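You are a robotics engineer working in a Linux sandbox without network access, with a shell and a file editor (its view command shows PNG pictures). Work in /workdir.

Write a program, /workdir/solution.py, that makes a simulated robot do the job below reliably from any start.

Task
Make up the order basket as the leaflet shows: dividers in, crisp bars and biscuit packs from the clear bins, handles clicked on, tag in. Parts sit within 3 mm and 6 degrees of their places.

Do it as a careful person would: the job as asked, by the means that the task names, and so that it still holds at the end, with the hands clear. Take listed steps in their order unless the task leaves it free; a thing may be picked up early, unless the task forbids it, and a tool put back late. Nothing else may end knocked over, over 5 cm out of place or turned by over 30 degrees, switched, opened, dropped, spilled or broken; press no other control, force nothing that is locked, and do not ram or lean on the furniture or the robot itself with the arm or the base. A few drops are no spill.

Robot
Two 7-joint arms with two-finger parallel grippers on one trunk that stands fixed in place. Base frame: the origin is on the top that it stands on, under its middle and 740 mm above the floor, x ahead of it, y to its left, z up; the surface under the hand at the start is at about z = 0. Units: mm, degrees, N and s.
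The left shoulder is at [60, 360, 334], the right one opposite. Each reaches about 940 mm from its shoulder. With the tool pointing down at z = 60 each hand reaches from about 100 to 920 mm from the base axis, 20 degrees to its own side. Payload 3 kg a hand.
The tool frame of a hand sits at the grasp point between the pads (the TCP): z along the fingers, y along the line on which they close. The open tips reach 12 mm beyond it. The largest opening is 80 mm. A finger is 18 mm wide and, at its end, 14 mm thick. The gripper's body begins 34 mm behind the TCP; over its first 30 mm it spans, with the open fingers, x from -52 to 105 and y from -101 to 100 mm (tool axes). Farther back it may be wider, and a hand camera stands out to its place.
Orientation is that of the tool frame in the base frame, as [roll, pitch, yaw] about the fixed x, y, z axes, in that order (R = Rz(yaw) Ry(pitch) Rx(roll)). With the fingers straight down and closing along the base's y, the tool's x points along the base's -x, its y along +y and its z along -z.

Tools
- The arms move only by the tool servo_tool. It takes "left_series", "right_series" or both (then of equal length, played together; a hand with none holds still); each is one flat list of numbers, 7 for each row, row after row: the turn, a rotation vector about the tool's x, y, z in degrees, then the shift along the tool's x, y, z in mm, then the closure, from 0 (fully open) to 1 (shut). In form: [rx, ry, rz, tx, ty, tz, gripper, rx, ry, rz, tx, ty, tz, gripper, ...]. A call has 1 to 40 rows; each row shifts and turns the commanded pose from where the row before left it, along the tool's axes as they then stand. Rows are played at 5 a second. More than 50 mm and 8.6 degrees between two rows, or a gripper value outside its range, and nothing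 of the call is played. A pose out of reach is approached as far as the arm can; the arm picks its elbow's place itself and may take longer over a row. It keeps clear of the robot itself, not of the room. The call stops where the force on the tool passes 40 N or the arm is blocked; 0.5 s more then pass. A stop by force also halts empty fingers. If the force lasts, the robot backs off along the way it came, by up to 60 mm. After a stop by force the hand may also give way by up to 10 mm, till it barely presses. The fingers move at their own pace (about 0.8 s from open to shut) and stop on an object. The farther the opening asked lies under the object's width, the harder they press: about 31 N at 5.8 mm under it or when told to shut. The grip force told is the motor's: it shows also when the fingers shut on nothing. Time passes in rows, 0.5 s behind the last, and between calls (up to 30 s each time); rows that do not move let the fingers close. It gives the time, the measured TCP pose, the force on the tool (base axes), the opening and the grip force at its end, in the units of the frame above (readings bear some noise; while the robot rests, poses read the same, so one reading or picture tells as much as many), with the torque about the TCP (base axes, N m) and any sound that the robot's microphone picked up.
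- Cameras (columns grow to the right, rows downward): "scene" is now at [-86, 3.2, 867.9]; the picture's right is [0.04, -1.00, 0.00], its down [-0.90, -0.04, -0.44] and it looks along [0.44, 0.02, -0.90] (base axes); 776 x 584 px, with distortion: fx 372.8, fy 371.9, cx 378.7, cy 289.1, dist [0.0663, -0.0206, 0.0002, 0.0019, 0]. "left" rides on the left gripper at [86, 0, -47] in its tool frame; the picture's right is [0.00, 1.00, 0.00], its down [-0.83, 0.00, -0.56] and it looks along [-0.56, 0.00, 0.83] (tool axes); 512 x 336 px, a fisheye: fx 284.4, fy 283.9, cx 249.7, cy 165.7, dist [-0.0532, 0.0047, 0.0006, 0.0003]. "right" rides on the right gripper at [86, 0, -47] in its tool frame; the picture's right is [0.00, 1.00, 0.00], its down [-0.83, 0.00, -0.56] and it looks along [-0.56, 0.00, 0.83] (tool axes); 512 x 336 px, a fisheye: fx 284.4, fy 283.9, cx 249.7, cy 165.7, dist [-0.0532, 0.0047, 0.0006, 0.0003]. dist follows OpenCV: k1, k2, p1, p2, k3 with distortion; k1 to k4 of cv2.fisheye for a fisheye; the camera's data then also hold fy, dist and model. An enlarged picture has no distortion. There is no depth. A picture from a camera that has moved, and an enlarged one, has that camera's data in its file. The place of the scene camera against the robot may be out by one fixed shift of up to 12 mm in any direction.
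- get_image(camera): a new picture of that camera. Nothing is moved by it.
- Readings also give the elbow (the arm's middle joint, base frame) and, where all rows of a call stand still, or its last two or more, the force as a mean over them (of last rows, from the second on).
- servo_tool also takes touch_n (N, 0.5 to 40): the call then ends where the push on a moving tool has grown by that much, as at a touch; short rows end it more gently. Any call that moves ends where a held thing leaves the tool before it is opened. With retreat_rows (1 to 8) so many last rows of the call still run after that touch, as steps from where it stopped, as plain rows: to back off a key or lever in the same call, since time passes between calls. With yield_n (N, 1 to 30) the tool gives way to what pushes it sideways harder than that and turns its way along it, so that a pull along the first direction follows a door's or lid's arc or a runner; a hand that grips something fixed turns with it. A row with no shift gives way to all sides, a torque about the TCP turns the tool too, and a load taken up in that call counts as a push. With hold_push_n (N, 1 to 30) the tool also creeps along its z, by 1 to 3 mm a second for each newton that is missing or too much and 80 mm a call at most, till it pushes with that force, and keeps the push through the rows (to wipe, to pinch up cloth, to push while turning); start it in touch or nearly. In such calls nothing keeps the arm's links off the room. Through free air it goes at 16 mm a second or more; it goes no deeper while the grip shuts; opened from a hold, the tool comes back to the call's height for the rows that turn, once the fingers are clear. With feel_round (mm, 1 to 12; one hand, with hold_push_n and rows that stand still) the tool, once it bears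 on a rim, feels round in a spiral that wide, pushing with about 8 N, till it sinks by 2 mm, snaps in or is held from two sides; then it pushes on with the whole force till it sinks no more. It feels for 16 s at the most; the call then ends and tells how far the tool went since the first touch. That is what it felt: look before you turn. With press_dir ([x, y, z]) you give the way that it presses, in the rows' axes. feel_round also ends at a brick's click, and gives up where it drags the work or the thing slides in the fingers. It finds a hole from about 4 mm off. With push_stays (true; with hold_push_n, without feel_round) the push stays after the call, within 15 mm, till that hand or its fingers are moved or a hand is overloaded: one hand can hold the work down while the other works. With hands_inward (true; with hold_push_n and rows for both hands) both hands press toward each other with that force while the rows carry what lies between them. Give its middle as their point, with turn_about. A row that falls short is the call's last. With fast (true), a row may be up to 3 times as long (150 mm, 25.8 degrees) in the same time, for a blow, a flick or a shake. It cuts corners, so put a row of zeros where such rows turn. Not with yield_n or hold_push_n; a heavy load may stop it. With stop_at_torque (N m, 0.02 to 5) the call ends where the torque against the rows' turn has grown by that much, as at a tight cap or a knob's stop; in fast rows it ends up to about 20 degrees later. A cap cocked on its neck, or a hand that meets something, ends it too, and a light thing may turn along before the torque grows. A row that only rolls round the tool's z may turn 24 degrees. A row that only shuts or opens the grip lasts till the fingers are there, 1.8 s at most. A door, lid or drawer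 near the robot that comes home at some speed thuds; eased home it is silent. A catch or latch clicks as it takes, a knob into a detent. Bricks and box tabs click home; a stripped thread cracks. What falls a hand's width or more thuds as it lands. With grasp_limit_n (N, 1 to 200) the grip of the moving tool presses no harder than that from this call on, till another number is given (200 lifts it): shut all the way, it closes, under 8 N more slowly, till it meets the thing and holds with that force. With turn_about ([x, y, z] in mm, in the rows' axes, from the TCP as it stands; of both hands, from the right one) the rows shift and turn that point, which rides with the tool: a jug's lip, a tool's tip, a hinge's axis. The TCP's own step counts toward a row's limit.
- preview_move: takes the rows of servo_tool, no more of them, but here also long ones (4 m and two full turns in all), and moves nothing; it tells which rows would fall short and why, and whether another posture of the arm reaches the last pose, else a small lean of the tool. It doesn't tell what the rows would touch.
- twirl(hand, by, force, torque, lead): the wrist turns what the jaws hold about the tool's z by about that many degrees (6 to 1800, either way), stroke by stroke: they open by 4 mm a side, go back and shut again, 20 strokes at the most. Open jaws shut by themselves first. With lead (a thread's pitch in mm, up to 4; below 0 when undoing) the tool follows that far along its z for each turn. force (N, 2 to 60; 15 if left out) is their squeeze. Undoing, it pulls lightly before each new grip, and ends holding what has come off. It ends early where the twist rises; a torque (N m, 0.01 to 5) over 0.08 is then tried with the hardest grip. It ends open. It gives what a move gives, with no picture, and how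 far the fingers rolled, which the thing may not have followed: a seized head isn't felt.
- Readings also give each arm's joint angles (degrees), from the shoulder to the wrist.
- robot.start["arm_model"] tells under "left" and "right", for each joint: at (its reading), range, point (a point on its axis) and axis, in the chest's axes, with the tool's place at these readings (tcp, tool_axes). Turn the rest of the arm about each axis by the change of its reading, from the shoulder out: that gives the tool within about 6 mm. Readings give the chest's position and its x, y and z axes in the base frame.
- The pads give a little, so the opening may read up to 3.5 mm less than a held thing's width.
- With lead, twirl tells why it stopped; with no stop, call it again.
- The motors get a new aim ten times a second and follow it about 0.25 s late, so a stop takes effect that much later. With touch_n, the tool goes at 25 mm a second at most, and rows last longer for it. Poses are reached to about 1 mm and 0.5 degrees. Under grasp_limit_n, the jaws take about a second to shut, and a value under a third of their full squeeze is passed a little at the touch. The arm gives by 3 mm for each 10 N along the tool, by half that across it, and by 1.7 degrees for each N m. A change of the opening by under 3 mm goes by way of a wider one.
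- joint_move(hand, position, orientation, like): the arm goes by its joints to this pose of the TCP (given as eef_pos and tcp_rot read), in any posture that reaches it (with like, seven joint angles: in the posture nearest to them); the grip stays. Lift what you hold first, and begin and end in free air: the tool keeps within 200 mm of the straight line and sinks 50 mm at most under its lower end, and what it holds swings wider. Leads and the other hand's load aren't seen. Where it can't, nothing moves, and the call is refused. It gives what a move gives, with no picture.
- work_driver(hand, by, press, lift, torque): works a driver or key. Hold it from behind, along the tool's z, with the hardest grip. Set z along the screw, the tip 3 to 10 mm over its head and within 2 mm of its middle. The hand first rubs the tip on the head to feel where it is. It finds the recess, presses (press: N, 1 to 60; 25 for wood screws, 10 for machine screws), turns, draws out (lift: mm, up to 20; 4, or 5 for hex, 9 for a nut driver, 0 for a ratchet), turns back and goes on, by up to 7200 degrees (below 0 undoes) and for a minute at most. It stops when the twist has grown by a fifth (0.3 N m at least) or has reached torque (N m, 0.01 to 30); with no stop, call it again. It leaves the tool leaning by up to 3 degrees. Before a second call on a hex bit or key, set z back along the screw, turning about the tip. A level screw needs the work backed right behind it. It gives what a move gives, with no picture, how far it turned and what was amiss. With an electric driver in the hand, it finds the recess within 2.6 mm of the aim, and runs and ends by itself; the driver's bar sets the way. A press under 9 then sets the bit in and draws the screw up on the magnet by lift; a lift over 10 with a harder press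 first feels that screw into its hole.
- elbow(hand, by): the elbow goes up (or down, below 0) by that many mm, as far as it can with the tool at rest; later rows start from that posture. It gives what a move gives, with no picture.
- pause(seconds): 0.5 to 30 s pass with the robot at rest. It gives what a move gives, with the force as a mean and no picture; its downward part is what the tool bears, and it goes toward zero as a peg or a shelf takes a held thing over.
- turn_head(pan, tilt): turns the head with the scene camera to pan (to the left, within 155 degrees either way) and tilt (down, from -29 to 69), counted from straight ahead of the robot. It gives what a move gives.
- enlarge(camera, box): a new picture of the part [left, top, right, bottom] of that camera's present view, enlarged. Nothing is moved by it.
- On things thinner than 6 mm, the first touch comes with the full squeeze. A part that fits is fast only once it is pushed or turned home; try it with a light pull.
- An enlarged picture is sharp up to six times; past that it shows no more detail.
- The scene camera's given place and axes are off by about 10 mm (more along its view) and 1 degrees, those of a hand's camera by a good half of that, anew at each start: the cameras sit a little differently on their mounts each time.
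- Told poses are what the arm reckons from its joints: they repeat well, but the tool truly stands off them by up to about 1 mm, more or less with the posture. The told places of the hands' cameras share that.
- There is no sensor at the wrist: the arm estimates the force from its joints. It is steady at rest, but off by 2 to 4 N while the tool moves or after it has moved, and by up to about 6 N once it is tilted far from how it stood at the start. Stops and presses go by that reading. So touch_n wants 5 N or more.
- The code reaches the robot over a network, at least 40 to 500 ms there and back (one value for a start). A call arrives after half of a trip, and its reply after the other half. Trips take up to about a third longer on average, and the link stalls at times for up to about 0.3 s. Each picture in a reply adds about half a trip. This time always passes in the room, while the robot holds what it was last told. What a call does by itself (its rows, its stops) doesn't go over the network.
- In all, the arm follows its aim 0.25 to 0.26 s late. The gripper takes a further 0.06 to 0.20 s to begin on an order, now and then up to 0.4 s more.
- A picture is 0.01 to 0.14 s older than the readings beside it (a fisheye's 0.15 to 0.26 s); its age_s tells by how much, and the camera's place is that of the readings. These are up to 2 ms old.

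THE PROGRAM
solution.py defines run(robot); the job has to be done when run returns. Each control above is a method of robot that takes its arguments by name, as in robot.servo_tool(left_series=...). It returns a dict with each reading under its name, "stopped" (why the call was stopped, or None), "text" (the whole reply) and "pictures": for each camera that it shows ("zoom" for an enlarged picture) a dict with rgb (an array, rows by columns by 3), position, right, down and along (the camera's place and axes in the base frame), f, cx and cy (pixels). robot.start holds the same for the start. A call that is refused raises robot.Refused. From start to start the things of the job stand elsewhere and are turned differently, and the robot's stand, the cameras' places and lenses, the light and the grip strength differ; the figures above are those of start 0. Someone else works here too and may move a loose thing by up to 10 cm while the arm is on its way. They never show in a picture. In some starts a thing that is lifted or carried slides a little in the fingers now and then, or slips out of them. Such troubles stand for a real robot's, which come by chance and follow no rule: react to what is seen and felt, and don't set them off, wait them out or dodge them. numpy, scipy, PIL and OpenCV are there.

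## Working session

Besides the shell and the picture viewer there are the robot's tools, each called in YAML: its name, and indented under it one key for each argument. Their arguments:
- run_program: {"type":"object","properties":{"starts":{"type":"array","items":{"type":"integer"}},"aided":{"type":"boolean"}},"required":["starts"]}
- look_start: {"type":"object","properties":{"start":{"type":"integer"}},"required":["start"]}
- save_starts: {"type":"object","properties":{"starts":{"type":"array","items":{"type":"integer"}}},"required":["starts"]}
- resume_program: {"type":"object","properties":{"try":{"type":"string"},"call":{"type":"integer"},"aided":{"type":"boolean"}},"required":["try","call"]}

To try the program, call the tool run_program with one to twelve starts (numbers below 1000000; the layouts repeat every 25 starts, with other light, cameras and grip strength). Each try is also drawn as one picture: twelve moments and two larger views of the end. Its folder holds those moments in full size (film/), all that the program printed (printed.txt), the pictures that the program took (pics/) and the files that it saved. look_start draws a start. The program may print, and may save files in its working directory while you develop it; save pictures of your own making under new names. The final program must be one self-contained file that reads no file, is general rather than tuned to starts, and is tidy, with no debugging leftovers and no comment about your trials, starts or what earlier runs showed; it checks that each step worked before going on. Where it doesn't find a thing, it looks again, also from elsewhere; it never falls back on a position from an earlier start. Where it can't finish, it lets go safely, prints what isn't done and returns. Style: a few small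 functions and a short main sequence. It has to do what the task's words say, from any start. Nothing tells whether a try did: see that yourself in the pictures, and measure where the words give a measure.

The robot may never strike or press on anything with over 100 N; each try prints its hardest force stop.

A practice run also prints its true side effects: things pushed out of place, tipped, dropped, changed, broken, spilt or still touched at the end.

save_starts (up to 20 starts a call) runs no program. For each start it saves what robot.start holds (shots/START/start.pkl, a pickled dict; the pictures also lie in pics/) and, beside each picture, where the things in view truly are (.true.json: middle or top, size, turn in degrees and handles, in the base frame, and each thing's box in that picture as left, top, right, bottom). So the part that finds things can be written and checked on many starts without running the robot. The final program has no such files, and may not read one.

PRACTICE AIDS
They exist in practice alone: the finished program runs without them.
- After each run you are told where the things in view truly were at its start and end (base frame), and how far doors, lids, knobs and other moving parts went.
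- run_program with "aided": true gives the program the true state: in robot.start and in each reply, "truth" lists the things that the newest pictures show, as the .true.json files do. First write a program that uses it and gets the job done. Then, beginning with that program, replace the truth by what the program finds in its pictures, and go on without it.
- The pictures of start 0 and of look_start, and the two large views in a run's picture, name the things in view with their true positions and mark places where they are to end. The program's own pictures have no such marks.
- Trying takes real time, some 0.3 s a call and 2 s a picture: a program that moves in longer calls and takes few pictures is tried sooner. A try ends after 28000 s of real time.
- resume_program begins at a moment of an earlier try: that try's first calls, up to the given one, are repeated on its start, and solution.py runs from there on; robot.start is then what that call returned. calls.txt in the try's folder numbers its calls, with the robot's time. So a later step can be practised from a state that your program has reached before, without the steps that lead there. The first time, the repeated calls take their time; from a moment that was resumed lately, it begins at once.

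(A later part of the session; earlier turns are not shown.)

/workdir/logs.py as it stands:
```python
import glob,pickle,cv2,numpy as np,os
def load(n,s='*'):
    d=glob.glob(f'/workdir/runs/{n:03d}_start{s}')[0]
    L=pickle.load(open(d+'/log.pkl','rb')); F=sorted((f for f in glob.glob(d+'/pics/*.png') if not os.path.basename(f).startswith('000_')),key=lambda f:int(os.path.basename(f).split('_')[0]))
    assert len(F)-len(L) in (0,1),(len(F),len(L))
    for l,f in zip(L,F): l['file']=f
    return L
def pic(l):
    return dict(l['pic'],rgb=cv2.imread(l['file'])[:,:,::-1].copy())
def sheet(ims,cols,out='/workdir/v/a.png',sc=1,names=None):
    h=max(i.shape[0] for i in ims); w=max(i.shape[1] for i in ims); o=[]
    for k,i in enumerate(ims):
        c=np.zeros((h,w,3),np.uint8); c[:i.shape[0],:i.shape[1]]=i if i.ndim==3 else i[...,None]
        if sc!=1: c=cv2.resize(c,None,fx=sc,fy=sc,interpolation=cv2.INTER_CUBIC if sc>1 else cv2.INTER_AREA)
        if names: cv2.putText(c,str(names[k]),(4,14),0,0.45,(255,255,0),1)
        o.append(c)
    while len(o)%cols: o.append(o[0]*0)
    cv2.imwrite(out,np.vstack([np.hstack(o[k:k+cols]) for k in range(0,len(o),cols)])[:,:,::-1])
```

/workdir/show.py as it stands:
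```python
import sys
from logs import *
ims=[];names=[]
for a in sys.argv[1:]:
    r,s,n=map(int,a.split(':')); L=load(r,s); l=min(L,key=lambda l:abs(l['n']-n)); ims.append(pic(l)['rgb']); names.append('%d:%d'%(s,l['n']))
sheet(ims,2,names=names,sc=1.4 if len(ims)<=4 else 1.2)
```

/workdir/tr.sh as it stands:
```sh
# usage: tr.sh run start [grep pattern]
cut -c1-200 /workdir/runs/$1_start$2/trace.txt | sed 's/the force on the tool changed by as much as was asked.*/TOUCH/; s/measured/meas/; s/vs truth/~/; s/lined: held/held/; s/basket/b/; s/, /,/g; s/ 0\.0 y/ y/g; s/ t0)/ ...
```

run_program:
  starts: [813,816,800,801,811,814,820,821,803,809,819,823]
  aided: true

```text
start 813: the program ran to its end; ended at 1369 s after 549 calls; force stops 0; side effects: none; picture: runs/036_start813/film.png
truly, at the start (base frame, mm): small order basket middle [269.0, -394.0, 39.0], turned -107.0 degrees; basket divider middle [471.0, -264.0, 46.0], turned -87.0 degrees; basket divider middle [486.0, -534.0, 46.0], turned -87.0 degrees; pick-up tag middle [479.0, -399.0, 34.0], turned -87.0 degrees; crisp bar middle [320.0, 47.0, 18.0], turned -87.0 degrees; crisp bar middle [321.0, -10.0, 18.0], turned -90.0 degrees; crisp bar middle [115.0, -52.0, 14.0], turned -30.0 degrees; crisp bar middle [323.0, -124.0, 18.0], turned -91.0 degrees; milk biscuit pack middle [326.0, -662.0, 19.0], turned -128.0 degrees; milk biscuit pack middle [538.0, -751.0, 15.0], turned 136.0 degrees; peach biscuit pack middle [338.0, -854.0, 15.0], turned 60.0 degrees; clip-on handle middle [521.0, -25.0, 53.0], turned 7.0 degrees; clip-on handle middle [451.0, -727.0, 53.0], turned 1.0 degrees; leaflet middle [646.0, -461.0, 133.0], turned -92.0 degrees; left handle holder middle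 [521.0, -25.0, 10.0], turned -83.0 degrees; divider holder middle [479.0, -399.0, 10.0], turned -87.0 degrees
truly, at the end (base frame, mm): small order basket middle [269.0, -392.0, 39.0], turned -107.0 degrees; basket divider middle [292.0, -317.0, 42.0], turned 163.0 degrees; basket divider middle [246.0, -467.0, 42.0], turned -17.0 degrees; pick-up tag middle [347.0, -417.0, 92.0], turned -107.0 degrees; crisp bar middle [252.0, -446.0, 18.0], turned -107.0 degrees; crisp bar middle [286.0, -338.0, 18.0], turned 73.0 degrees; crisp bar middle [263.0, -410.0, 18.0], turned -108.0 degrees; crisp bar middle [275.0, -373.0, 18.0], turned 73.0 degrees; milk biscuit pack middle [340.0, -282.0, 19.0], turned -17.0 degrees; milk biscuit pack middle [273.0, -261.0, 19.0], turned 162.0 degrees; peach biscuit pack middle [200.0, -503.0, 19.0], turned -18.0 degrees; peach biscuit pack middle [266.0, -524.0, 19.0], turned -15.0 degrees; clip-on handle middle [286.0, -339.0, 111.0], turned -107.0 degrees; clip-on handle middle [253.0, -446.0, 111.0], turned -107.0 degrees; decimal point tile middle [249.0, 811.0, 43.0], turned -90.0 degrees; number one tile middle [249.0, 877.0, 43.0], turned -90.0 degrees
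The basket is made up.
Step score OK 1.9 mm 2 deg | d:0.5/0.8 b:0.6/0.6/1.4/0.7 m:1.2/1.2 p:1.9/0.5 h:0.4/0.4 t:0.9

start 816: the program ran to its end; ended at 1333 s after 537 calls; force stops 0; side effects: none; picture: runs/036_start816/film.png
truly, at the start (base frame, mm): small order basket middle [279.0, -339.0, 39.0], turned -92.0 degrees; basket divider middle [471.0, -213.0, 46.0], turned -100.0 degrees; basket divider middle [424.0, -478.0, 46.0], turned -100.0 degrees; pick-up tag middle [448.0, -345.0, 34.0], turned -100.0 degrees; crisp bar middle [350.0, 152.0, 14.0], turned 80.0 degrees; crisp bar middle [265.0, 29.0, 18.0], turned -91.0 degrees; crisp bar middle [265.0, -28.0, 18.0], turned -88.0 degrees; crisp bar middle [37.0, -164.0, 14.0], turned 13.0 degrees; milk biscuit pack middle [64.0, -692.0, 15.0], turned 132.0 degrees; milk biscuit pack middle [288.0, -661.0, 19.0], turned -57.0 degrees; peach biscuit pack middle [5.0, -510.0, 15.0], turned -101.0 degrees; peach biscuit pack middle [256.0, -768.0, 19.0], turned -80.0 degrees; clip-on handle middle [494.0, -8.0, 53.0], turned -30.0 degrees; clip-on handle middle [467.0, -712.0, 53.0], turned -27.0 degrees; left handle holder middle [494.0, -8.0, 10.0], turned -120.0 degrees; divider holder middle [448.0, -345.0, 10.0], turned -100.0 degrees
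truly, at the end (base frame, mm): small order basket middle [281.0, -340.0, 39.0], turned -92.0 degrees; basket divider middle [278.0, -419.0, 42.0], turned -3.0 degrees; basket divider middle [284.0, -262.0, 42.0], turned 178.0 degrees; pick-up tag middle [362.0, -343.0, 92.0], turned -92.0 degrees; crisp bar middle [283.0, -285.0, 18.0], turned -92.0 degrees; crisp bar middle [282.0, -321.0, 18.0], turned -91.0 degrees; crisp bar middle [278.0, -396.0, 18.0], turned -93.0 degrees; crisp bar middle [279.0, -359.0, 18.0], turned -92.0 degrees; milk biscuit pack middle [320.0, -215.0, 19.0], turned -3.0 degrees; milk biscuit pack middle [251.0, -214.0, 19.0], turned 178.0 degrees; peach biscuit pack middle [240.0, -464.0, 19.0], turned -3.0 degrees; peach biscuit pack middle [309.0, -466.0, 19.0], turned 178.0 degrees; clip-on handle middle [283.0, -284.0, 111.0], turned -92.0 degrees; clip-on handle middle [278.0, -396.0, 111.0], turned -92.0 degrees; decimal point tile middle [199.0, 861.0, 43.0], turned -90.0 degrees; number one tile middle [199.0, 927.0, 43.0], turned -90.0 degrees
The basket is made up.
Step score OK 2.1 mm 1 deg | d:1.0/0.2 b:1.2/0.7/0.5/1.2 m:0.5/1.4 p:1.6/2.1 h:0.0/0.7 t:0.2

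start 800: the program ran to its end; ended at 1159 s after 501 calls; force stops 0; side effects: none; picture: runs/036_start800/film.png
truly, at the start (base frame, mm): small order basket middle [317.0, 69.0, 39.0], turned -89.0 degrees; basket divider middle [468.0, 197.0, 46.0], turned -82.0 degrees; basket divider middle [505.0, -71.0, 46.0], turned -82.0 degrees; pick-up tag middle [486.0, 63.0, 34.0], turned -82.0 degrees; crisp bar middle [334.0, 496.0, 18.0], turned -87.0 degrees; crisp bar middle [335.0, 439.0, 18.0], turned -90.0 degrees; crisp bar middle [336.0, 382.0, 18.0], turned -88.0 degrees; crisp bar middle [132.0, 185.0, 14.0], turned 161.0 degrees; milk biscuit pack middle [93.0, 8.0, 15.0], turned 176.0 degrees; milk biscuit pack middle [309.0, -261.0, 19.0], turned -92.0 degrees; peach biscuit pack middle [219.0, -345.0, 19.0], turned -92.0 degrees; peach biscuit pack middle [619.0, -248.0, 15.0], turned -60.0 degrees; clip-on handle middle [465.0, 430.0, 53.0], turned 5.0 degrees; clip-on handle middle [450.0, -266.0, 53.0], turned -4.0 degrees; leaflet middle [660.0, 52.0, 133.0], turned -89.0 degrees; divider holder middle [486.0, 63.0, 10.0], turned -82.0 degrees
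truly, at the end (base frame, mm): small order basket middle [311.0, 71.0, 39.0], turned -88.0 degrees; basket divider middle [309.0, 150.0, 42.0], turned -178.0 degrees; basket divider middle [314.0, -8.0, 42.0], turned -178.0 degrees; pick-up tag middle [393.0, 74.0, 92.0], turned -88.0 degrees; crisp bar middle [313.0, 53.0, 18.0], turned -88.0 degrees; crisp bar middle [311.0, 90.0, 18.0], turned -87.0 degrees; crisp bar middle [313.0, 16.0, 18.0], turned 90.0 degrees; crisp bar middle [311.0, 126.0, 18.0], turned -89.0 degrees; milk biscuit pack middle [274.0, 195.0, 19.0], turned 2.0 degrees; milk biscuit pack middle [342.0, 198.0, 19.0], turned -179.0 degrees; peach biscuit pack middle [281.0, -55.0, 19.0], turned 2.0 degrees; peach biscuit pack middle [349.0, -54.0, 19.0], turned 1.0 degrees; clip-on handle middle [313.0, 15.0, 111.0], turned -88.0 degrees; clip-on handle middle [310.0, 127.0, 111.0], turned -88.0 degrees; grooved post middle [260.0, 615.0, 100.0], turned 90.0 degrees
The basket is made up.
Step score OK 2.0 mm 2 deg | d:0.2/0.2 b:2.0/1.2/0.4/1.3 m:0.8/1.1 p:0.4/1.1 h:0.5/0.1 t:0.8

start 801: the program ran to its end; ended at 1403 s after 607 calls; force stops 0; side effects: none; picture: runs/036_start801/film.png
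truly, at the start (base frame, mm): small order basket middle [278.0, 114.0, 39.0], turned -90.0 degrees; basket divider middle [479.0, 251.0, 46.0], turned -86.0 degrees; basket divider middle [497.0, -18.0, 46.0], turned -86.0 degrees; pick-up tag middle [488.0, 116.0, 34.0], turned -86.0 degrees; crisp bar middle [395.0, 625.0, 14.0], turned -177.0 degrees; crisp bar middle [284.0, 500.0, 18.0], turned 105.0 degrees; crisp bar middle [586.0, 353.0, 14.0], turned -14.0 degrees; crisp bar middle [297.0, 402.0, 18.0], turned -92.0 degrees; milk biscuit pack middle [136.0, -6.0, 15.0], turned 90.0 degrees; milk biscuit pack middle [361.0, -189.0, 19.0], turned -93.0 degrees; peach biscuit pack middle [99.0, -198.0, 15.0], turned 16.0 degrees; peach biscuit pack middle [633.0, -299.0, 15.0], turned -92.0 degrees; clip-on handle middle [476.0, 461.0, 53.0], turned -1.0 degrees; clip-on handle middle [457.0, -255.0, 53.0], turned -2.0 degrees; leaflet middle [656.0, 38.0, 133.0], turned -94.0 degrees; left handle holder middle [476.0, 461.0, 10.0], turned -91.0 degrees
truly, at the end (base frame, mm): small order basket middle [276.0, 114.0, 39.0], turned -90.0 degrees; basket divider middle [522.0, 272.0, 14.0], turned -86.0 degrees; basket divider middle [275.0, 193.0, 42.0], turned -180.0 degrees; pick-up tag middle [488.0, 116.0, 34.0], turned -86.0 degrees; crisp bar middle [395.0, 625.0, 14.0], turned -177.0 degrees; crisp bar middle [284.0, 500.0, 18.0], turned 105.0 degrees; crisp bar middle [586.0, 353.0, 14.0], turned -14.0 degrees; crisp bar middle [297.0, 402.0, 18.0], turned -92.0 degrees; milk biscuit pack middle [136.0, -6.0, 15.0], turned 90.0 degrees; milk biscuit pack middle [361.0, -189.0, 19.0], turned -93.0 degrees; peach biscuit pack middle [99.0,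 -198.0, 15.0], turned 16.0 degrees; peach biscuit pack middle [633.0, -299.0, 15.0], turned -92.0 degrees; clip-on handle middle [476.0, 461.0, 53.0], turned -1.0 degrees; clip-on handle middle [457.0, -255.0, 53.0], turned -2.0 degrees; grooved post middle [260.0, 735.0, 100.0], turned -90.0 degrees; grooved post middle [260.0, 665.0, 100.0], turned 90.0 degrees
 the divider is not where it was
Step 2: no divider was found within reach
Step 2: no divider was found within reach
Step 2: no divider was found within reach
Step 2: no divider was found within reach
Step 2: no divider was found within reach
Step 2: no divider was found within reach
Step 2: no divider was found within reach
Step 2: no divider was found within reach
Step 2: no divider was found within reach
Step 2: no divider was found within reach
Step 2: no divider was found within reach
Not done: divider, bar, bar, bar, bar, milk, milk, peach, peach, handle, handle, tag
Step score BAD 366.1 mm 90 deg | d:0.4/157.9 b:232.7/344.8/270.0/307.4 m:301.0/267.4 p:282.1/235.0 h:358.0/366.1 t:143.4

start 811: the program ran to its end; ended at 1206 s after 497 calls; force stops 0; side effects: none; picture: runs/036_start811/film.png
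truly, at the start (base frame, mm): small order basket middle [323.0, -288.0, 39.0], turned -94.0 degrees; basket divider middle [492.0, -155.0, 46.0], turned -90.0 degrees; basket divider middle [490.0, -425.0, 46.0], turned -90.0 degrees; pick-up tag middle [491.0, -290.0, 34.0], turned -90.0 degrees; crisp bar middle [207.0, 144.0, 18.0], turned -75.0 degrees; crisp bar middle [220.0, 89.0, 18.0], turned -78.0 degrees; crisp bar middle [233.0, 34.0, 18.0], turned -75.0 degrees; crisp bar middle [587.0, 60.0, 14.0], turned -158.0 degrees; milk biscuit pack middle [632.0, -578.0, 15.0], turned -123.0 degrees; milk biscuit pack middle [292.0, -648.0, 19.0], turned 166.0 degrees; peach biscuit pack middle [189.0, -581.0, 15.0], turned 122.0 degrees; peach biscuit pack middle [375.0, -700.0, 19.0], turned -87.0 degrees; clip-on handle middle [416.0, 103.0, 53.0], turned 15.0 degrees; clip-on handle middle [477.0, -644.0, 53.0], turned 1.0 degrees; right handle holder middle [477.0, -644.0, 10.0], turned -89.0 degrees; divider holder middle [491.0, -290.0, 10.0], turned -90.0 degrees
truly, at the end (base frame, mm): small order basket middle [319.0, -288.0, 39.0], turned -94.0 degrees; basket divider middle [324.0, -209.0, 42.0], turned -4.0 degrees; basket divider middle [315.0, -366.0, 42.0], turned -3.0 degrees; pick-up tag middle [398.0, -292.0, 92.0], turned -94.0 degrees; crisp bar middle [316.0, -305.0, 18.0], turned -95.0 degrees; crisp bar middle [319.0, -270.0, 18.0], turned -93.0 degrees; crisp bar middle [321.0, -232.0, 18.0], turned -94.0 degrees; crisp bar middle [314.0, -343.0, 18.0], turned -92.0 degrees; milk biscuit pack middle [292.0, -159.0, 19.0], turned 176.0 degrees; milk biscuit pack middle [360.0, -164.0, 19.0], turned 177.0 degrees; peach biscuit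 pack middle [345.0, -415.0, 19.0], turned 176.0 degrees; peach biscuit pack middle [276.0, -410.0, 19.0], turned 176.0 degrees; clip-on handle middle [322.0, -232.0, 111.0], turned 86.0 degrees; clip-on handle middle [315.0, -344.0, 111.0], turned 86.0 degrees
The basket is made up.
Step score OK 2.3 mm 5 deg | d:0.3/1.4 b:1.3/1.6/1.2/2.3 m:0.7/1.3 p:0.8/1.8 h:0.3/0.3 t:1.9

start 814: the program ran to its end; ended at 1111 s after 477 calls; force stops 0; side effects: none; picture: runs/036_start814/film.png
truly, at the start (base frame, mm): small order basket middle [320.0, -195.0, 39.0], turned -90.0 degrees; basket divider middle [451.0, -44.0, 46.0], turned -90.0 degrees; basket divider middle [453.0, -314.0, 46.0], turned -90.0 degrees; pick-up tag middle [452.0, -179.0, 34.0], turned -90.0 degrees; crisp bar middle [397.0, 161.0, 14.0], turned 16.0 degrees; crisp bar middle [262.0, 217.0, 18.0], turned -94.0 degrees; crisp bar middle [182.0, -140.0, 14.0], turned -7.0 degrees; crisp bar middle [255.0, 103.0, 18.0], turned -95.0 degrees; milk biscuit pack middle [530.0, -427.0, 15.0], turned -179.0 degrees; milk biscuit pack middle [348.0, -479.0, 19.0], turned 120.0 degrees; peach biscuit pack middle [177.0, -485.0, 15.0], turned 129.0 degrees; peach biscuit pack middle [357.0, -563.0, 19.0], turned -93.0 degrees; clip-on handle middle [520.0, 179.0, 53.0], turned -21.0 degrees; clip-on handle middle [463.0, -548.0, 53.0], turned 2.0 degrees; divider holder middle [452.0, -179.0, 10.0], turned -90.0 degrees; leaflet middle [668.0, -209.0, 133.0], turned -90.0 degrees
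truly, at the end (base frame, mm): small order basket middle [322.0, -195.0, 39.0], turned -89.0 degrees; basket divider middle [323.0, -273.0, 42.0], turned -179.0 degrees; basket divider middle [320.0, -117.0, 42.0], turned 1.0 degrees; pick-up tag middle [403.0, -193.0, 92.0], turned -89.0 degrees; crisp bar middle [320.0, -139.0, 18.0], turned 90.0 degrees; crisp bar middle [323.0, -251.0, 18.0], turned 91.0 degrees; crisp bar middle [322.0, -177.0, 18.0], turned 92.0 degrees; crisp bar middle [322.0, -214.0, 18.0], turned 90.0 degrees; milk biscuit pack middle [284.0, -70.0, 19.0], turned -178.0 degrees; milk biscuit pack middle [354.0, -68.0, 19.0], turned -179.0 degrees; peach biscuit pack middle [291.0, -322.0, 19.0], turned 1.0 degrees; peach biscuit pack middle [359.0, -320.0, 19.0], turned 1.0 degrees; clip-on handle middle [321.0, -139.0, 111.0], turned 91.0 degrees; clip-on handle middle [323.0, -251.0, 111.0], turned -89.0 degrees
The basket is made up.
Step score OK 1.6 mm 1 deg | d:1.1/1.0 b:0.9/0.2/0.9/0.4 m:0.6/1.6 p:0.8/0.8 h:0.1/0.1 t:0.4

start 820: the program ran to its end; ended at 1400 s after 563 calls; force stops 0; side effects: none; picture: runs/036_start820/film.png
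truly, at the start (base frame, mm): small order basket middle [322.0, -89.0, 39.0], turned -91.0 degrees; basket divider middle [458.0, 49.0, 46.0], turned -90.0 degrees; basket divider middle [457.0, -221.0, 46.0], turned -90.0 degrees; pick-up tag middle [457.0, -86.0, 34.0], turned -90.0 degrees; crisp bar middle [405.0, 400.0, 14.0], turned 87.0 degrees; crisp bar middle [315.0, 279.0, 18.0], turned -91.0 degrees; crisp bar middle [530.0, 192.0, 14.0], turned -12.0 degrees; crisp bar middle [172.0, 112.0, 14.0], turned -167.0 degrees; milk biscuit pack middle [241.0, -390.0, 19.0], turned -83.0 degrees; milk biscuit pack middle [117.0, -171.0, 15.0], turned 44.0 degrees; peach biscuit pack middle [530.0, -291.0, 15.0], turned 11.0 degrees; peach biscuit pack middle [554.0, -408.0, 15.0], turned 6.0 degrees; clip-on handle middle [456.0, 240.0, 53.0], turned -2.0 degrees; clip-on handle middle [441.0, -470.0, 53.0], turned 0.0 degrees; leaflet middle [674.0, -95.0, 133.0], turned -90.0 degrees; left handle holder middle [456.0, 240.0, 10.0], turned -92.0 degrees
truly, at the end (base frame, mm): small order basket middle [317.0, -91.0, 39.0], turned -91.0 degrees; basket divider middle [318.0, -12.0, 42.0], turned -1.0 degrees; basket divider middle [316.0, -170.0, 42.0], turned 0.0 degrees; pick-up tag middle [398.0, -92.0, 92.0], turned -90.0 degrees; crisp bar middle [317.0, -71.0, 18.0], turned 90.0 degrees; crisp bar middle [318.0, -35.0, 18.0], turned -90.0 degrees; crisp bar middle [317.0, -109.0, 18.0], turned 90.0 degrees; crisp bar middle [318.0, -148.0, 18.0], turned -91.0 degrees; milk biscuit pack middle [285.0, 36.0, 19.0], turned -1.0 degrees; milk biscuit pack middle [352.0, 34.0, 19.0], turned 179.0 degrees; peach biscuit pack middle [282.0, -215.0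, 19.0], turned 178.0 degrees; peach biscuit pack middle [350.0, -216.0, 19.0], turned 179.0 degrees; clip-on handle middle [318.0, -35.0, 111.0], turned -91.0 degrees; clip-on handle middle [317.0, -147.0, 111.0], turned 90.0 degrees
Step 7: the fingers missed the milk
Step 8: no milk was found within reach
The basket is made up.
Step score OK 1.8 mm 1 deg | d:0.2/0.1 b:0.3/1.8/1.3/0.7 m:1.0/0.6 p:1.5/1.6 h:0.1/0.6 t:0.2

start 821: the program ran to its end; ended at 1076 s after 493 calls; force stops 0; side effects: sign leaflet was pushed out of place; picture: runs/036_start821/film.png
truly, at the start (base frame, mm): small order basket middle [326.0, -478.0, 39.0], turned -93.0 degrees; basket divider middle [492.0, -355.0, 46.0], turned -85.0 degrees; basket divider middle [514.0, -624.0, 46.0], turned -85.0 degrees; pick-up tag middle [503.0, -489.0, 34.0], turned -85.0 degrees; crisp bar middle [167.0, -40.0, 18.0], turned -74.0 degrees; crisp bar middle [181.0, -96.0, 18.0], turned -77.0 degrees; crisp bar middle [195.0, -151.0, 18.0], turned -75.0 degrees; crisp bar middle [208.0, -206.0, 18.0], turned -78.0 degrees; milk biscuit pack middle [185.0, -900.0, 15.0], turned -39.0 degrees; milk biscuit pack middle [166.0, -670.0, 15.0], turned -154.0 degrees; peach biscuit pack middle [349.0, -991.0, 15.0], turned -125.0 degrees; peach biscuit pack middle [369.0, -891.0, 19.0], turned -82.0 degrees; clip-on handle middle [422.0, -104.0, 53.0], turned 8.0 degrees; clip-on handle middle [504.0, -876.0, 53.0], turned 14.0 degrees; left handle holder middle [422.0, -104.0, 10.0], turned -82.0 degrees; low biscuit pack bin middle [320.0, -855.0, 18.0], turned -84.0 degrees
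truly, at the end (base frame, mm): small order basket middle [323.0, -477.0, 39.0], turned -92.0 degrees; basket divider middle [326.0, -398.0, 42.0], turned 177.0 degrees; basket divider middle [320.0, -555.0, 42.0], turned 178.0 degrees; pick-up tag middle [402.0, -479.0, 92.0], turned -92.0 degrees; crisp bar middle [324.0, -419.0, 18.0], turned 88.0 degrees; crisp bar middle [323.0, -457.0, 18.0], turned -93.0 degrees; crisp bar middle [320.0, -532.0, 18.0], turned -93.0 degrees; crisp bar middle [322.0, -496.0, 18.0], turned -92.0 degrees; milk biscuit pack middle [363.0, -351.0, 19.0], turned 177.0 degrees; milk biscuit pack middle [292.0, -349.0, 19.0], turned -3.0 degrees; peach biscuit pack middle [283.0, -601.0, 19.0], turned 178.0 degrees; peach biscuit pack middle [351.0, -604.0, 19.0], turned -2.0 degrees; clip-on handle middle [325.0, -421.0, 111.0], turned -92.0 degrees; clip-on handle middle [320.0, -533.0, 111.0], turned -92.0 degrees; number one tile middle [249.0, 777.0, 43.0], turned -90.0 degrees
Step 10: no peach was found within reach
The basket is made up.
Step score OK 2.1 mm 3 deg | d:0.4/0.9 b:1.9/1.3/1.2/0.4 m:2.1/1.5 p:1.0/1.2 h:0.3/0.6 t:1.9

start 803: the program ran to its end; ended at 1149 s after 494 calls; force stops 0; side effects: none; picture: runs/036_start803/film.png
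truly, at the start (base frame, mm): small order basket middle [322.0, -380.0, 39.0], turned -89.0 degrees; basket divider middle [454.0, -241.0, 46.0], turned -88.0 degrees; basket divider middle [462.0, -511.0, 46.0], turned -88.0 degrees; pick-up tag middle [458.0, -376.0, 34.0], turned -88.0 degrees; crisp bar middle [322.0, 47.0, 18.0], turned -92.0 degrees; crisp bar middle [154.0, -126.0, 14.0], turned -9.0 degrees; crisp bar middle [315.0, -67.0, 18.0], turned -92.0 degrees; crisp bar middle [312.0, -123.0, 18.0], turned -96.0 degrees; milk biscuit pack middle [146.0, -750.0, 15.0], turned -171.0 degrees; milk biscuit pack middle [182.0, -855.0, 15.0], turned -73.0 degrees; peach biscuit pack middle [344.0, -768.0, 19.0], turned -92.0 degrees; peach biscuit pack middle [94.0, -516.0, 15.0], turned -179.0 degrees; clip-on handle middle [494.0, -39.0, 53.0], turned -20.0 degrees; clip-on handle middle [543.0, -728.0, 53.0], turned 1.0 degrees; left handle holder middle [494.0, -39.0, 10.0], turned -110.0 degrees; low crisp bar bin middle [317.0, -38.0, 18.0], turned -94.0 degrees
truly, at the end (base frame, mm): small order basket middle [320.0, -380.0, 39.0], turned -90.0 degrees; basket divider middle [321.0, -458.0, 42.0], turned -180.0 degrees; basket divider middle [320.0, -301.0, 42.0], turned -180.0 degrees; pick-up tag middle [402.0, -380.0, 92.0], turned -90.0 degrees; crisp bar middle [322.0, -435.0, 18.0], turned -90.0 degrees; crisp bar middle [321.0, -361.0, 18.0], turned -89.0 degrees; crisp bar middle [321.0, -324.0, 18.0], turned 90.0 degrees; crisp bar middle [319.0, -398.0, 18.0], turned 90.0 degrees; milk biscuit pack middle [354.0, -254.0, 19.0], turned 1.0 degrees; milk biscuit pack middle [285.0, -254.0, 19.0], turned 1.0 degrees; peach biscuit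 pack middle [356.0, -504.0, 19.0], turned 0.0 degrees; peach biscuit pack middle [288.0, -505.0, 19.0], turned 180.0 degrees; clip-on handle middle [320.0, -324.0, 111.0], turned -90.0 degrees; clip-on handle middle [321.0, -436.0, 111.0], turned -90.0 degrees; decimal point tile middle [249.0, 811.0, 43.0], turned -90.0 degrees; number one tile middle [249.0, 877.0, 43.0], turned -90.0 degrees
The basket is made up.
Step score OK 2.3 mm 1 deg | d:0.0/1.1 b:0.9/2.0/0.8/1.6 m:0.2/0.9 p:2.3/1.7 h:0.1/0.5 t:0.7

start 809: the program ran to its end; ended at 1191 s after 579 calls; force stops 0; side effects: none; picture: runs/036_start809/film.png
truly, at the start (base frame, mm): small order basket middle [344.0, -195.0, 39.0], turned -96.0 degrees; basket divider middle [494.0, -59.0, 46.0], turned -90.0 degrees; basket divider middle [493.0, -329.0, 46.0], turned -90.0 degrees; pick-up tag middle [493.0, -194.0, 34.0], turned -90.0 degrees; crisp bar middle [326.0, 243.0, 18.0], turned -93.0 degrees; crisp bar middle [97.0, -150.0, 14.0], turned 176.0 degrees; crisp bar middle [317.0, 129.0, 18.0], turned -93.0 degrees; crisp bar middle [312.0, 72.0, 18.0], turned -97.0 degrees; milk biscuit pack middle [329.0, -676.0, 15.0], turned 160.0 degrees; milk biscuit pack middle [553.0, -594.0, 15.0], turned 169.0 degrees; peach biscuit pack middle [109.0, -549.0, 15.0], turned -26.0 degrees; peach biscuit pack middle [355.0, -552.0, 19.0], turned -88.0 degrees; clip-on handle middle [511.0, 132.0, 53.0], turned -2.0 degrees; clip-on handle middle [464.0, -579.0, 53.0], turned -10.0 degrees; leaflet middle [656.0, -230.0, 133.0], turned -87.0 degrees; left handle holder middle [511.0, 132.0, 10.0], turned -92.0 degrees
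truly, at the end (base frame, mm): small order basket middle [346.0, -189.0, 39.0], turned -96.0 degrees; basket divider middle [354.0, -110.0, 42.0], turned 174.0 degrees; basket divider middle [337.0, -267.0, 42.0], turned 174.0 degrees; pick-up tag middle [426.0, -197.0, 92.0], turned -96.0 degrees; crisp bar middle [343.0, -207.0, 18.0], turned 85.0 degrees; crisp bar middle [348.0, -172.0, 18.0], turned -96.0 degrees; crisp bar middle [350.0, -134.0, 18.0], turned 85.0 degrees; crisp bar middle [340.0, -246.0, 18.0], turned -95.0 degrees; milk biscuit pack middle [391.0, -67.0, 19.0], turned -6.0 degrees; milk biscuit pack middle [323.0, -62.0, 19.0], turned 174.0 degrees; peach biscuit pack middle [298.0, -312.0, 19.0], turned 175.0 degrees; peach biscuit pack middle [366.0, -318.0, 19.0], turned -6.0 degrees; clip-on handle middle [351.0, -134.0, 111.0], turned 85.0 degrees; clip-on handle middle [340.0, -245.0, 111.0], turned -96.0 degrees
Step 1: the divider does not go in
Step 1: the divider does not go in
The basket is made up.
Step score OK 2.5 mm 1 deg | d:0.6/1.0 b:1.7/0.9/1.5/1.1 m:1.5/2.5 p:0.6/1.4 h:0.7/0.1 t:0.5

start 819: the program ran to its end; ended at 1074 s after 471 calls; force stops 0; side effects: none; picture: runs/036_start819/film.png
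truly, at the start (base frame, mm): small order basket middle [352.0, -506.0, 39.0], turned -92.0 degrees; basket divider middle [514.0, -374.0, 46.0], turned -93.0 degrees; basket divider middle [499.0, -644.0, 46.0], turned -93.0 degrees; pick-up tag middle [506.0, -509.0, 34.0], turned -93.0 degrees; crisp bar middle [600.0, -169.0, 14.0], turned -24.0 degrees; crisp bar middle [335.0, -144.0, 18.0], turned 102.0 degrees; crisp bar middle [185.0, -128.0, 14.0], turned 13.0 degrees; crisp bar middle [337.0, -225.0, 18.0], turned -95.0 degrees; milk biscuit pack middle [117.0, -589.0, 15.0], turned 54.0 degrees; milk biscuit pack middle [355.0, -768.0, 19.0], turned -92.0 degrees; peach biscuit pack middle [69.0, -775.0, 15.0], turned -4.0 degrees; peach biscuit pack middle [127.0, -929.0, 15.0], turned 141.0 degrees; clip-on handle middle [465.0, -150.0, 53.0], turned 0.0 degrees; clip-on handle middle [506.0, -862.0, 53.0], turned 25.0 degrees; left handle holder middle [465.0, -150.0, 10.0], turned -90.0 degrees; name board middle [475.0, 185.0, 44.0], turned -90.0 degrees
truly, at the end (base frame, mm): small order basket middle [352.0, -503.0, 39.0], turned -92.0 degrees; basket divider middle [356.0, -423.0, 42.0], turned 178.0 degrees; basket divider middle [349.0, -582.0, 42.0], turned 178.0 degrees; pick-up tag middle [433.0, -505.0, 92.0], turned -92.0 degrees; crisp bar middle [354.0, -446.0, 18.0], turned 87.0 degrees; crisp bar middle [351.0, -559.0, 18.0], turned -92.0 degrees; crisp bar middle [353.0, -484.0, 18.0], turned -92.0 degrees; crisp bar middle [352.0, -521.0, 18.0], turned -92.0 degrees; milk biscuit pack middle [391.0, -379.0, 19.0], turned -2.0 degrees; milk biscuit pack middle [323.0, -375.0, 19.0], turned -2.0 degrees; peach biscuit pack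 middle [382.0, -630.0, 19.0], turned -3.0 degrees; peach biscuit pack middle [313.0, -627.0, 19.0], turned 177.0 degrees; clip-on handle middle [350.0, -559.0, 111.0], turned 88.0 degrees; clip-on handle middle [355.0, -447.0, 111.0], turned 88.0 degrees; number one tile middle [249.0, 777.0, 43.0], turned -90.0 degrees
The basket is made up.
Step score OK 1.2 mm 1 deg | d:1.2/0.3 b:0.8/0.9/0.2/0.8 m:0.7/0.7 p:0.6/0.7 h:0.6/0.2 t:1.0

start 823: the program ran to its end; ended at 1054 s after 439 calls; force stops 0; side effects: none; picture: runs/036_start823/film.png
truly, at the start (base frame, mm): small order basket middle [325.0, -295.0, 39.0], turned -90.0 degrees; basket divider middle [462.0, -169.0, 46.0], turned -85.0 degrees; basket divider middle [487.0, -438.0, 46.0], turned -85.0 degrees; pick-up tag middle [474.0, -303.0, 34.0], turned -85.0 degrees; crisp bar middle [318.0, 139.0, 18.0], turned -86.0 degrees; crisp bar middle [332.0, 83.0, 18.0], turned 100.0 degrees; crisp bar middle [114.0, -135.0, 14.0], turned 4.0 degrees; crisp bar middle [592.0, 35.0, 14.0], turned 166.0 degrees; milk biscuit pack middle [93.0, -527.0, 15.0], turned -22.0 degrees; milk biscuit pack middle [355.0, -568.0, 19.0], turned -92.0 degrees; peach biscuit pack middle [293.0, -755.0, 15.0], turned 107.0 degrees; peach biscuit pack middle [295.0, -663.0, 19.0], turned -93.0 degrees; clip-on handle middle [446.0, 46.0, 53.0], turned 1.0 degrees; clip-on handle middle [485.0, -646.0, 53.0], turned 16.0 degrees; left handle holder middle [446.0, 46.0, 10.0], turned -89.0 degrees; low crisp bar bin middle [321.0, 53.0, 18.0], turned -88.0 degrees
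truly, at the end (base frame, mm): small order basket middle [325.0, -296.0, 39.0], turned -89.0 degrees; basket divider middle [325.0, -216.0, 42.0], turned -179.0 degrees; basket divider middle [327.0, -375.0, 42.0], turned -179.0 degrees; pick-up tag middle [406.0, -294.0, 92.0], turned -89.0 degrees; crisp bar middle [325.0, -276.0, 18.0], turned -90.0 degrees; crisp bar middle [325.0, -238.0, 18.0], turned 90.0 degrees; crisp bar middle [326.0, -314.0, 18.0], turned 90.0 degrees; crisp bar middle [326.0, -352.0, 18.0], turned 91.0 degrees; milk biscuit pack middle [290.0, -170.0, 19.0], turned -180.0 degrees; milk biscuit pack middle [358.0, -169.0, 19.0], turned 1.0 degrees; peach biscuit pack middle [362.0, -420.0, 19.0], turned -178.0 degrees; peach biscuit pack middle [293.0, -422.0, 19.0], turned 1.0 degrees; clip-on handle middle [325.0, -240.0, 111.0], turned -89.0 degrees; clip-on handle middle [326.0, -352.0, 111.0], turned -89.0 degrees
Step 6: the arm was stopped: out of reach
Step 6: the arm was stopped: out of reach
Step 7: the arm was stopped: stopped in row 1 (right hand): the held thing left the tool; the commanded pose is now the measured one
The basket is made up.
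Step score OK 1.8 mm 1 deg | d:1.3/0.5 b:1.8/0.2/1.2/0.8 m:0.8/0.8 p:1.6/0.5 h:0.6/0.2 t:0.8
```

```bash
cd /workdir; sh tr.sh 036 801 | head -24 | cut -c1-210; python3 - <<'E'
from logs import *
L=load(36,801); last=None
for l in L[:40]:
    s=[(t['name'][:9],t['centre'],t['tilt'],t['yaw']) for t in l['truth'] if 'divider' in t['name']]
    if s!=last: print(l['n'],l['name'],l['tag'][:30],s)
    last=s
print()
L=load(36,821); last=None
for l in L:
    s=[(t['centre'],t['tilt'],t['yaw']) for t in l['truth'] if t['name']=='leaflet']
    if s and s!=last: print(l['n'],l['name'],l['tag'][:40],s,[p[:2,3].round() for k,p in l['extra']['things'] if k=='leaflet']); last=s
E
```

```text
[45 t=84] camera right 4 [-0.8,-3.6,-5.6]
[60 t=114] camera left 4 [-3.0,-2.5,7.9]
[60 t=114] stock ['right','left'] pos(262,702)0.36 boa(477,786)0.34 bas(279,114)0.00 lea(564,44)0.24 han(478,460)1.36 han(457,-255)1.31 bar(298,402)1.96 bar(285,500)1.25 bar(587,355)1.09 bar(397,625)
[60 t=114] PICK divider [479.1,250.0] right cost 1.0 [0.0,62.0] 0 4 (0,0,0)
[70 t=165]   seen (-0.6 -0.4 y-0.2)
   [76 servo_tool t=176] {'stopped': 'stopped in row 6 (right hand): the held thing left the tool','heard': 'thud'}
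Step 1: the arm was stopped: stopped in row 6 (right hand): the held thing left the tool; the commanded pose is now the meas one
[77 t=177] PICK divider [496.0,-19.0] right cost 1.3 [0.0,62.0] 0 4 (0,0,0)
[81 t=183]   seen (-0.2 -0.3 y-0.3)
[87 t=194]   picked 3.3 3.3
[89 t=199]   held 0.65/0.92/0.91 (-0.2 0.4 y-0.3) slid [0.0,0.0,0.0] pitch -0.0 b 0.99/0.77/0.67 (-0.6 0.7 y-0.0) fall 0 tilt 0 cam 180/0
[91 t=201]   held 0.64/0.95/0.93 (-0.8 0.4 y-0.0) slid [0.0,0.0,0.0] pitch -0.0 b 0.73/0.69/0.58 (0.4 0.3 y-0.1) fall 0 tilt 0 cam 180/0
[94 t=212]   lowered True (0,0) [-2.4,0.3,0.3] [-0.5,-1.1,1.8]
[99 t=219]   meas divider True 0.94/0.88/0.68 [0.0,0.0,0.0] yaw -0.0 ~ (0.7 0.0 y0.4) b 1.00/0.77/0.67 (-0.0 0.3 y0.4)
[99 t=219] PICK divider [478.6,251.6] left cost 1.0 [0.0,62.0] 0 4 (180,0,0)
Step 2: the divider is not where it was
[149 t=315] stock ['right','left'] pos(262,702)0.36 boa(477,786)0.34 bas(277,115)0.00 lea(562,45)0.26 han(477,459)2.61 han(458,-255)2.48 bar(298,403)3.78 bar(284,499)2.90 bar(587,353)2.69 bar(396,624
Step 2: no divider was found within reach
[195 t=419] stock ['right','left'] pos(262,702)0.36 boa(477,786)0.34 bas(278,114)0.00 lea(561,44)0.35 han(477,460)3.80 han(458,-254)3.48 bar(297,401)4.87 bar(285,500)4.16 bar(588,353)3.92 bar(397,624
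Step 2: no divider was found within reach
[242 t=527] stock ['right','left'] pos(262,702)0.36 boa(477,786)0.34 bas(275,115)0.00 lea(561,45)0.43 han(477,459)5.90 han(458,-258)5.19 bar(298,402)5.98 bar(285,501)5.40 bar(588,353)5.47 bar(396,625
Step 2: no divider was found within reach
[288 t=633] stock ['right','left'] pos(262,702)0.36 boa(477,786)0.34 bas(277,114)0.00 lea(567,45)0.22 han(477,459)6.98 han(458,-255)6.35 bar(297,403)7.55 bar(284,499)6.93 bar(587,353)6.45 bar(396,624
Step 2: no divider was found within reach
9 left sweep<get_ready<run [('basket di', [479.0, 251.0, 46.0], 0, -86.0), ('basket di', [497.0, -18.0, 46.0], 0, -86.0)]
36 right look_at<view_of<measure_camera [('basket di', [479.0, 251.0, 46.0], 0, -86.0), ('basket di', [497.0, -18.0, 46.0], 0, -86.0), ('divider h', [488.0, 116.0, 10.0], 0, -86.0)]
42 right look_at<view_of<measure_camera [('basket di', [479.0, 251.0, 46.0], 0, -86.0), ('basket di', [497.0, -18.0, 46.0], 0, -86.0)]
45 right look_at<view_of<measure_camera [('basket di', [479.0, 251.0, 46.0], 0, -86.0), ('basket di', [497.0, -18.0, 46.0], 0, -86.0), ('divider h', [488.0, 116.0, 10.0], 0, -86.0)]
81 right look_at_part<pick<complete [('basket di', [522.0, 272.0, 14.0], 109, -86.0), ('basket di', [497.0, -18.0, 46.0], 0, -86.0), ('divider h', [488.0, 116.0, 10.0], 0, -86.0)]
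89 right line_up<put<complete [('basket di', [522.0, 272.0, 14.0], 109, -86.0), ('basket di', [279.0, 193.0, 238.0], 0, 180.0), ('divider h', [488.0, 116.0, 10.0], 0, -86.0)]
91 right line_up<put<complete [('basket di', [522.0, 272.0, 14.0], 109, -86.0), ('basket di', [278.0, 194.0, 131.0], 0, 180.0), ('divider h', [488.0, 116.0, 10.0], 0, -86.0)]
99 right look_at_part<locate<settle [('basket di', [522.0, 272.0, 14.0], 109, -86.0), ('basket di', [275.0, 193.0, 42.0], 0, -180.0), ('divider h', [488.0, 116.0, 10.0], 0, -86.0)]
112 right look_at<view_of<comb [('basket di', [522.0, 272.0, 14.0], 109, -86.0), ('basket di', [275.0, 193.0, 42.0], 0, -180.0)]
130 left look_at<view_of<comb [('basket di', [522.0, 272.0, 14.0], 109, -86.0), ('basket di', [275.0, 193.0, 42.0], 0, -180.0), ('divider h', [488.0, 116.0, 10.0], 0, -86.0)]
137 left look_at<view_of<comb [('basket di', [522.0, 272.0, 14.0], 109, -86.0), ('basket di', [275.0, 193.0, 42.0], 0, -180.0)]

32 right look_at<view_of<measure_camera [([674.0, -495.0, 133.0], 0, -90.0)] []
```

```bash
cd /workdir && sed -n 68,78p runs/036_start801/calls.txt | tr '\n' ';'; rm -f v/a.png; OMP_NUM_THREADS=1 python3 show.py 36:801:70 36:801:81 36:801:89 36:801:130; sh tr.sh 036 821 "stock\|PICK\|ROOM\|Step\|stopped\|REFUS\|drawn" | cut -c1-170
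```

```text
68 163.5 s joint_move;69 165.1 s servo_tool;70 165.3 s get_image;71 168.3 s servo_tool;72 169.2 s servo_tool;73 171.6 s servo_tool;74 172.7 s servo_tool;75 174.0 s servo_tool;76 176.4 s servo_tool;77 177.4 s servo_tool;78 179.0 s servo_tool;
```

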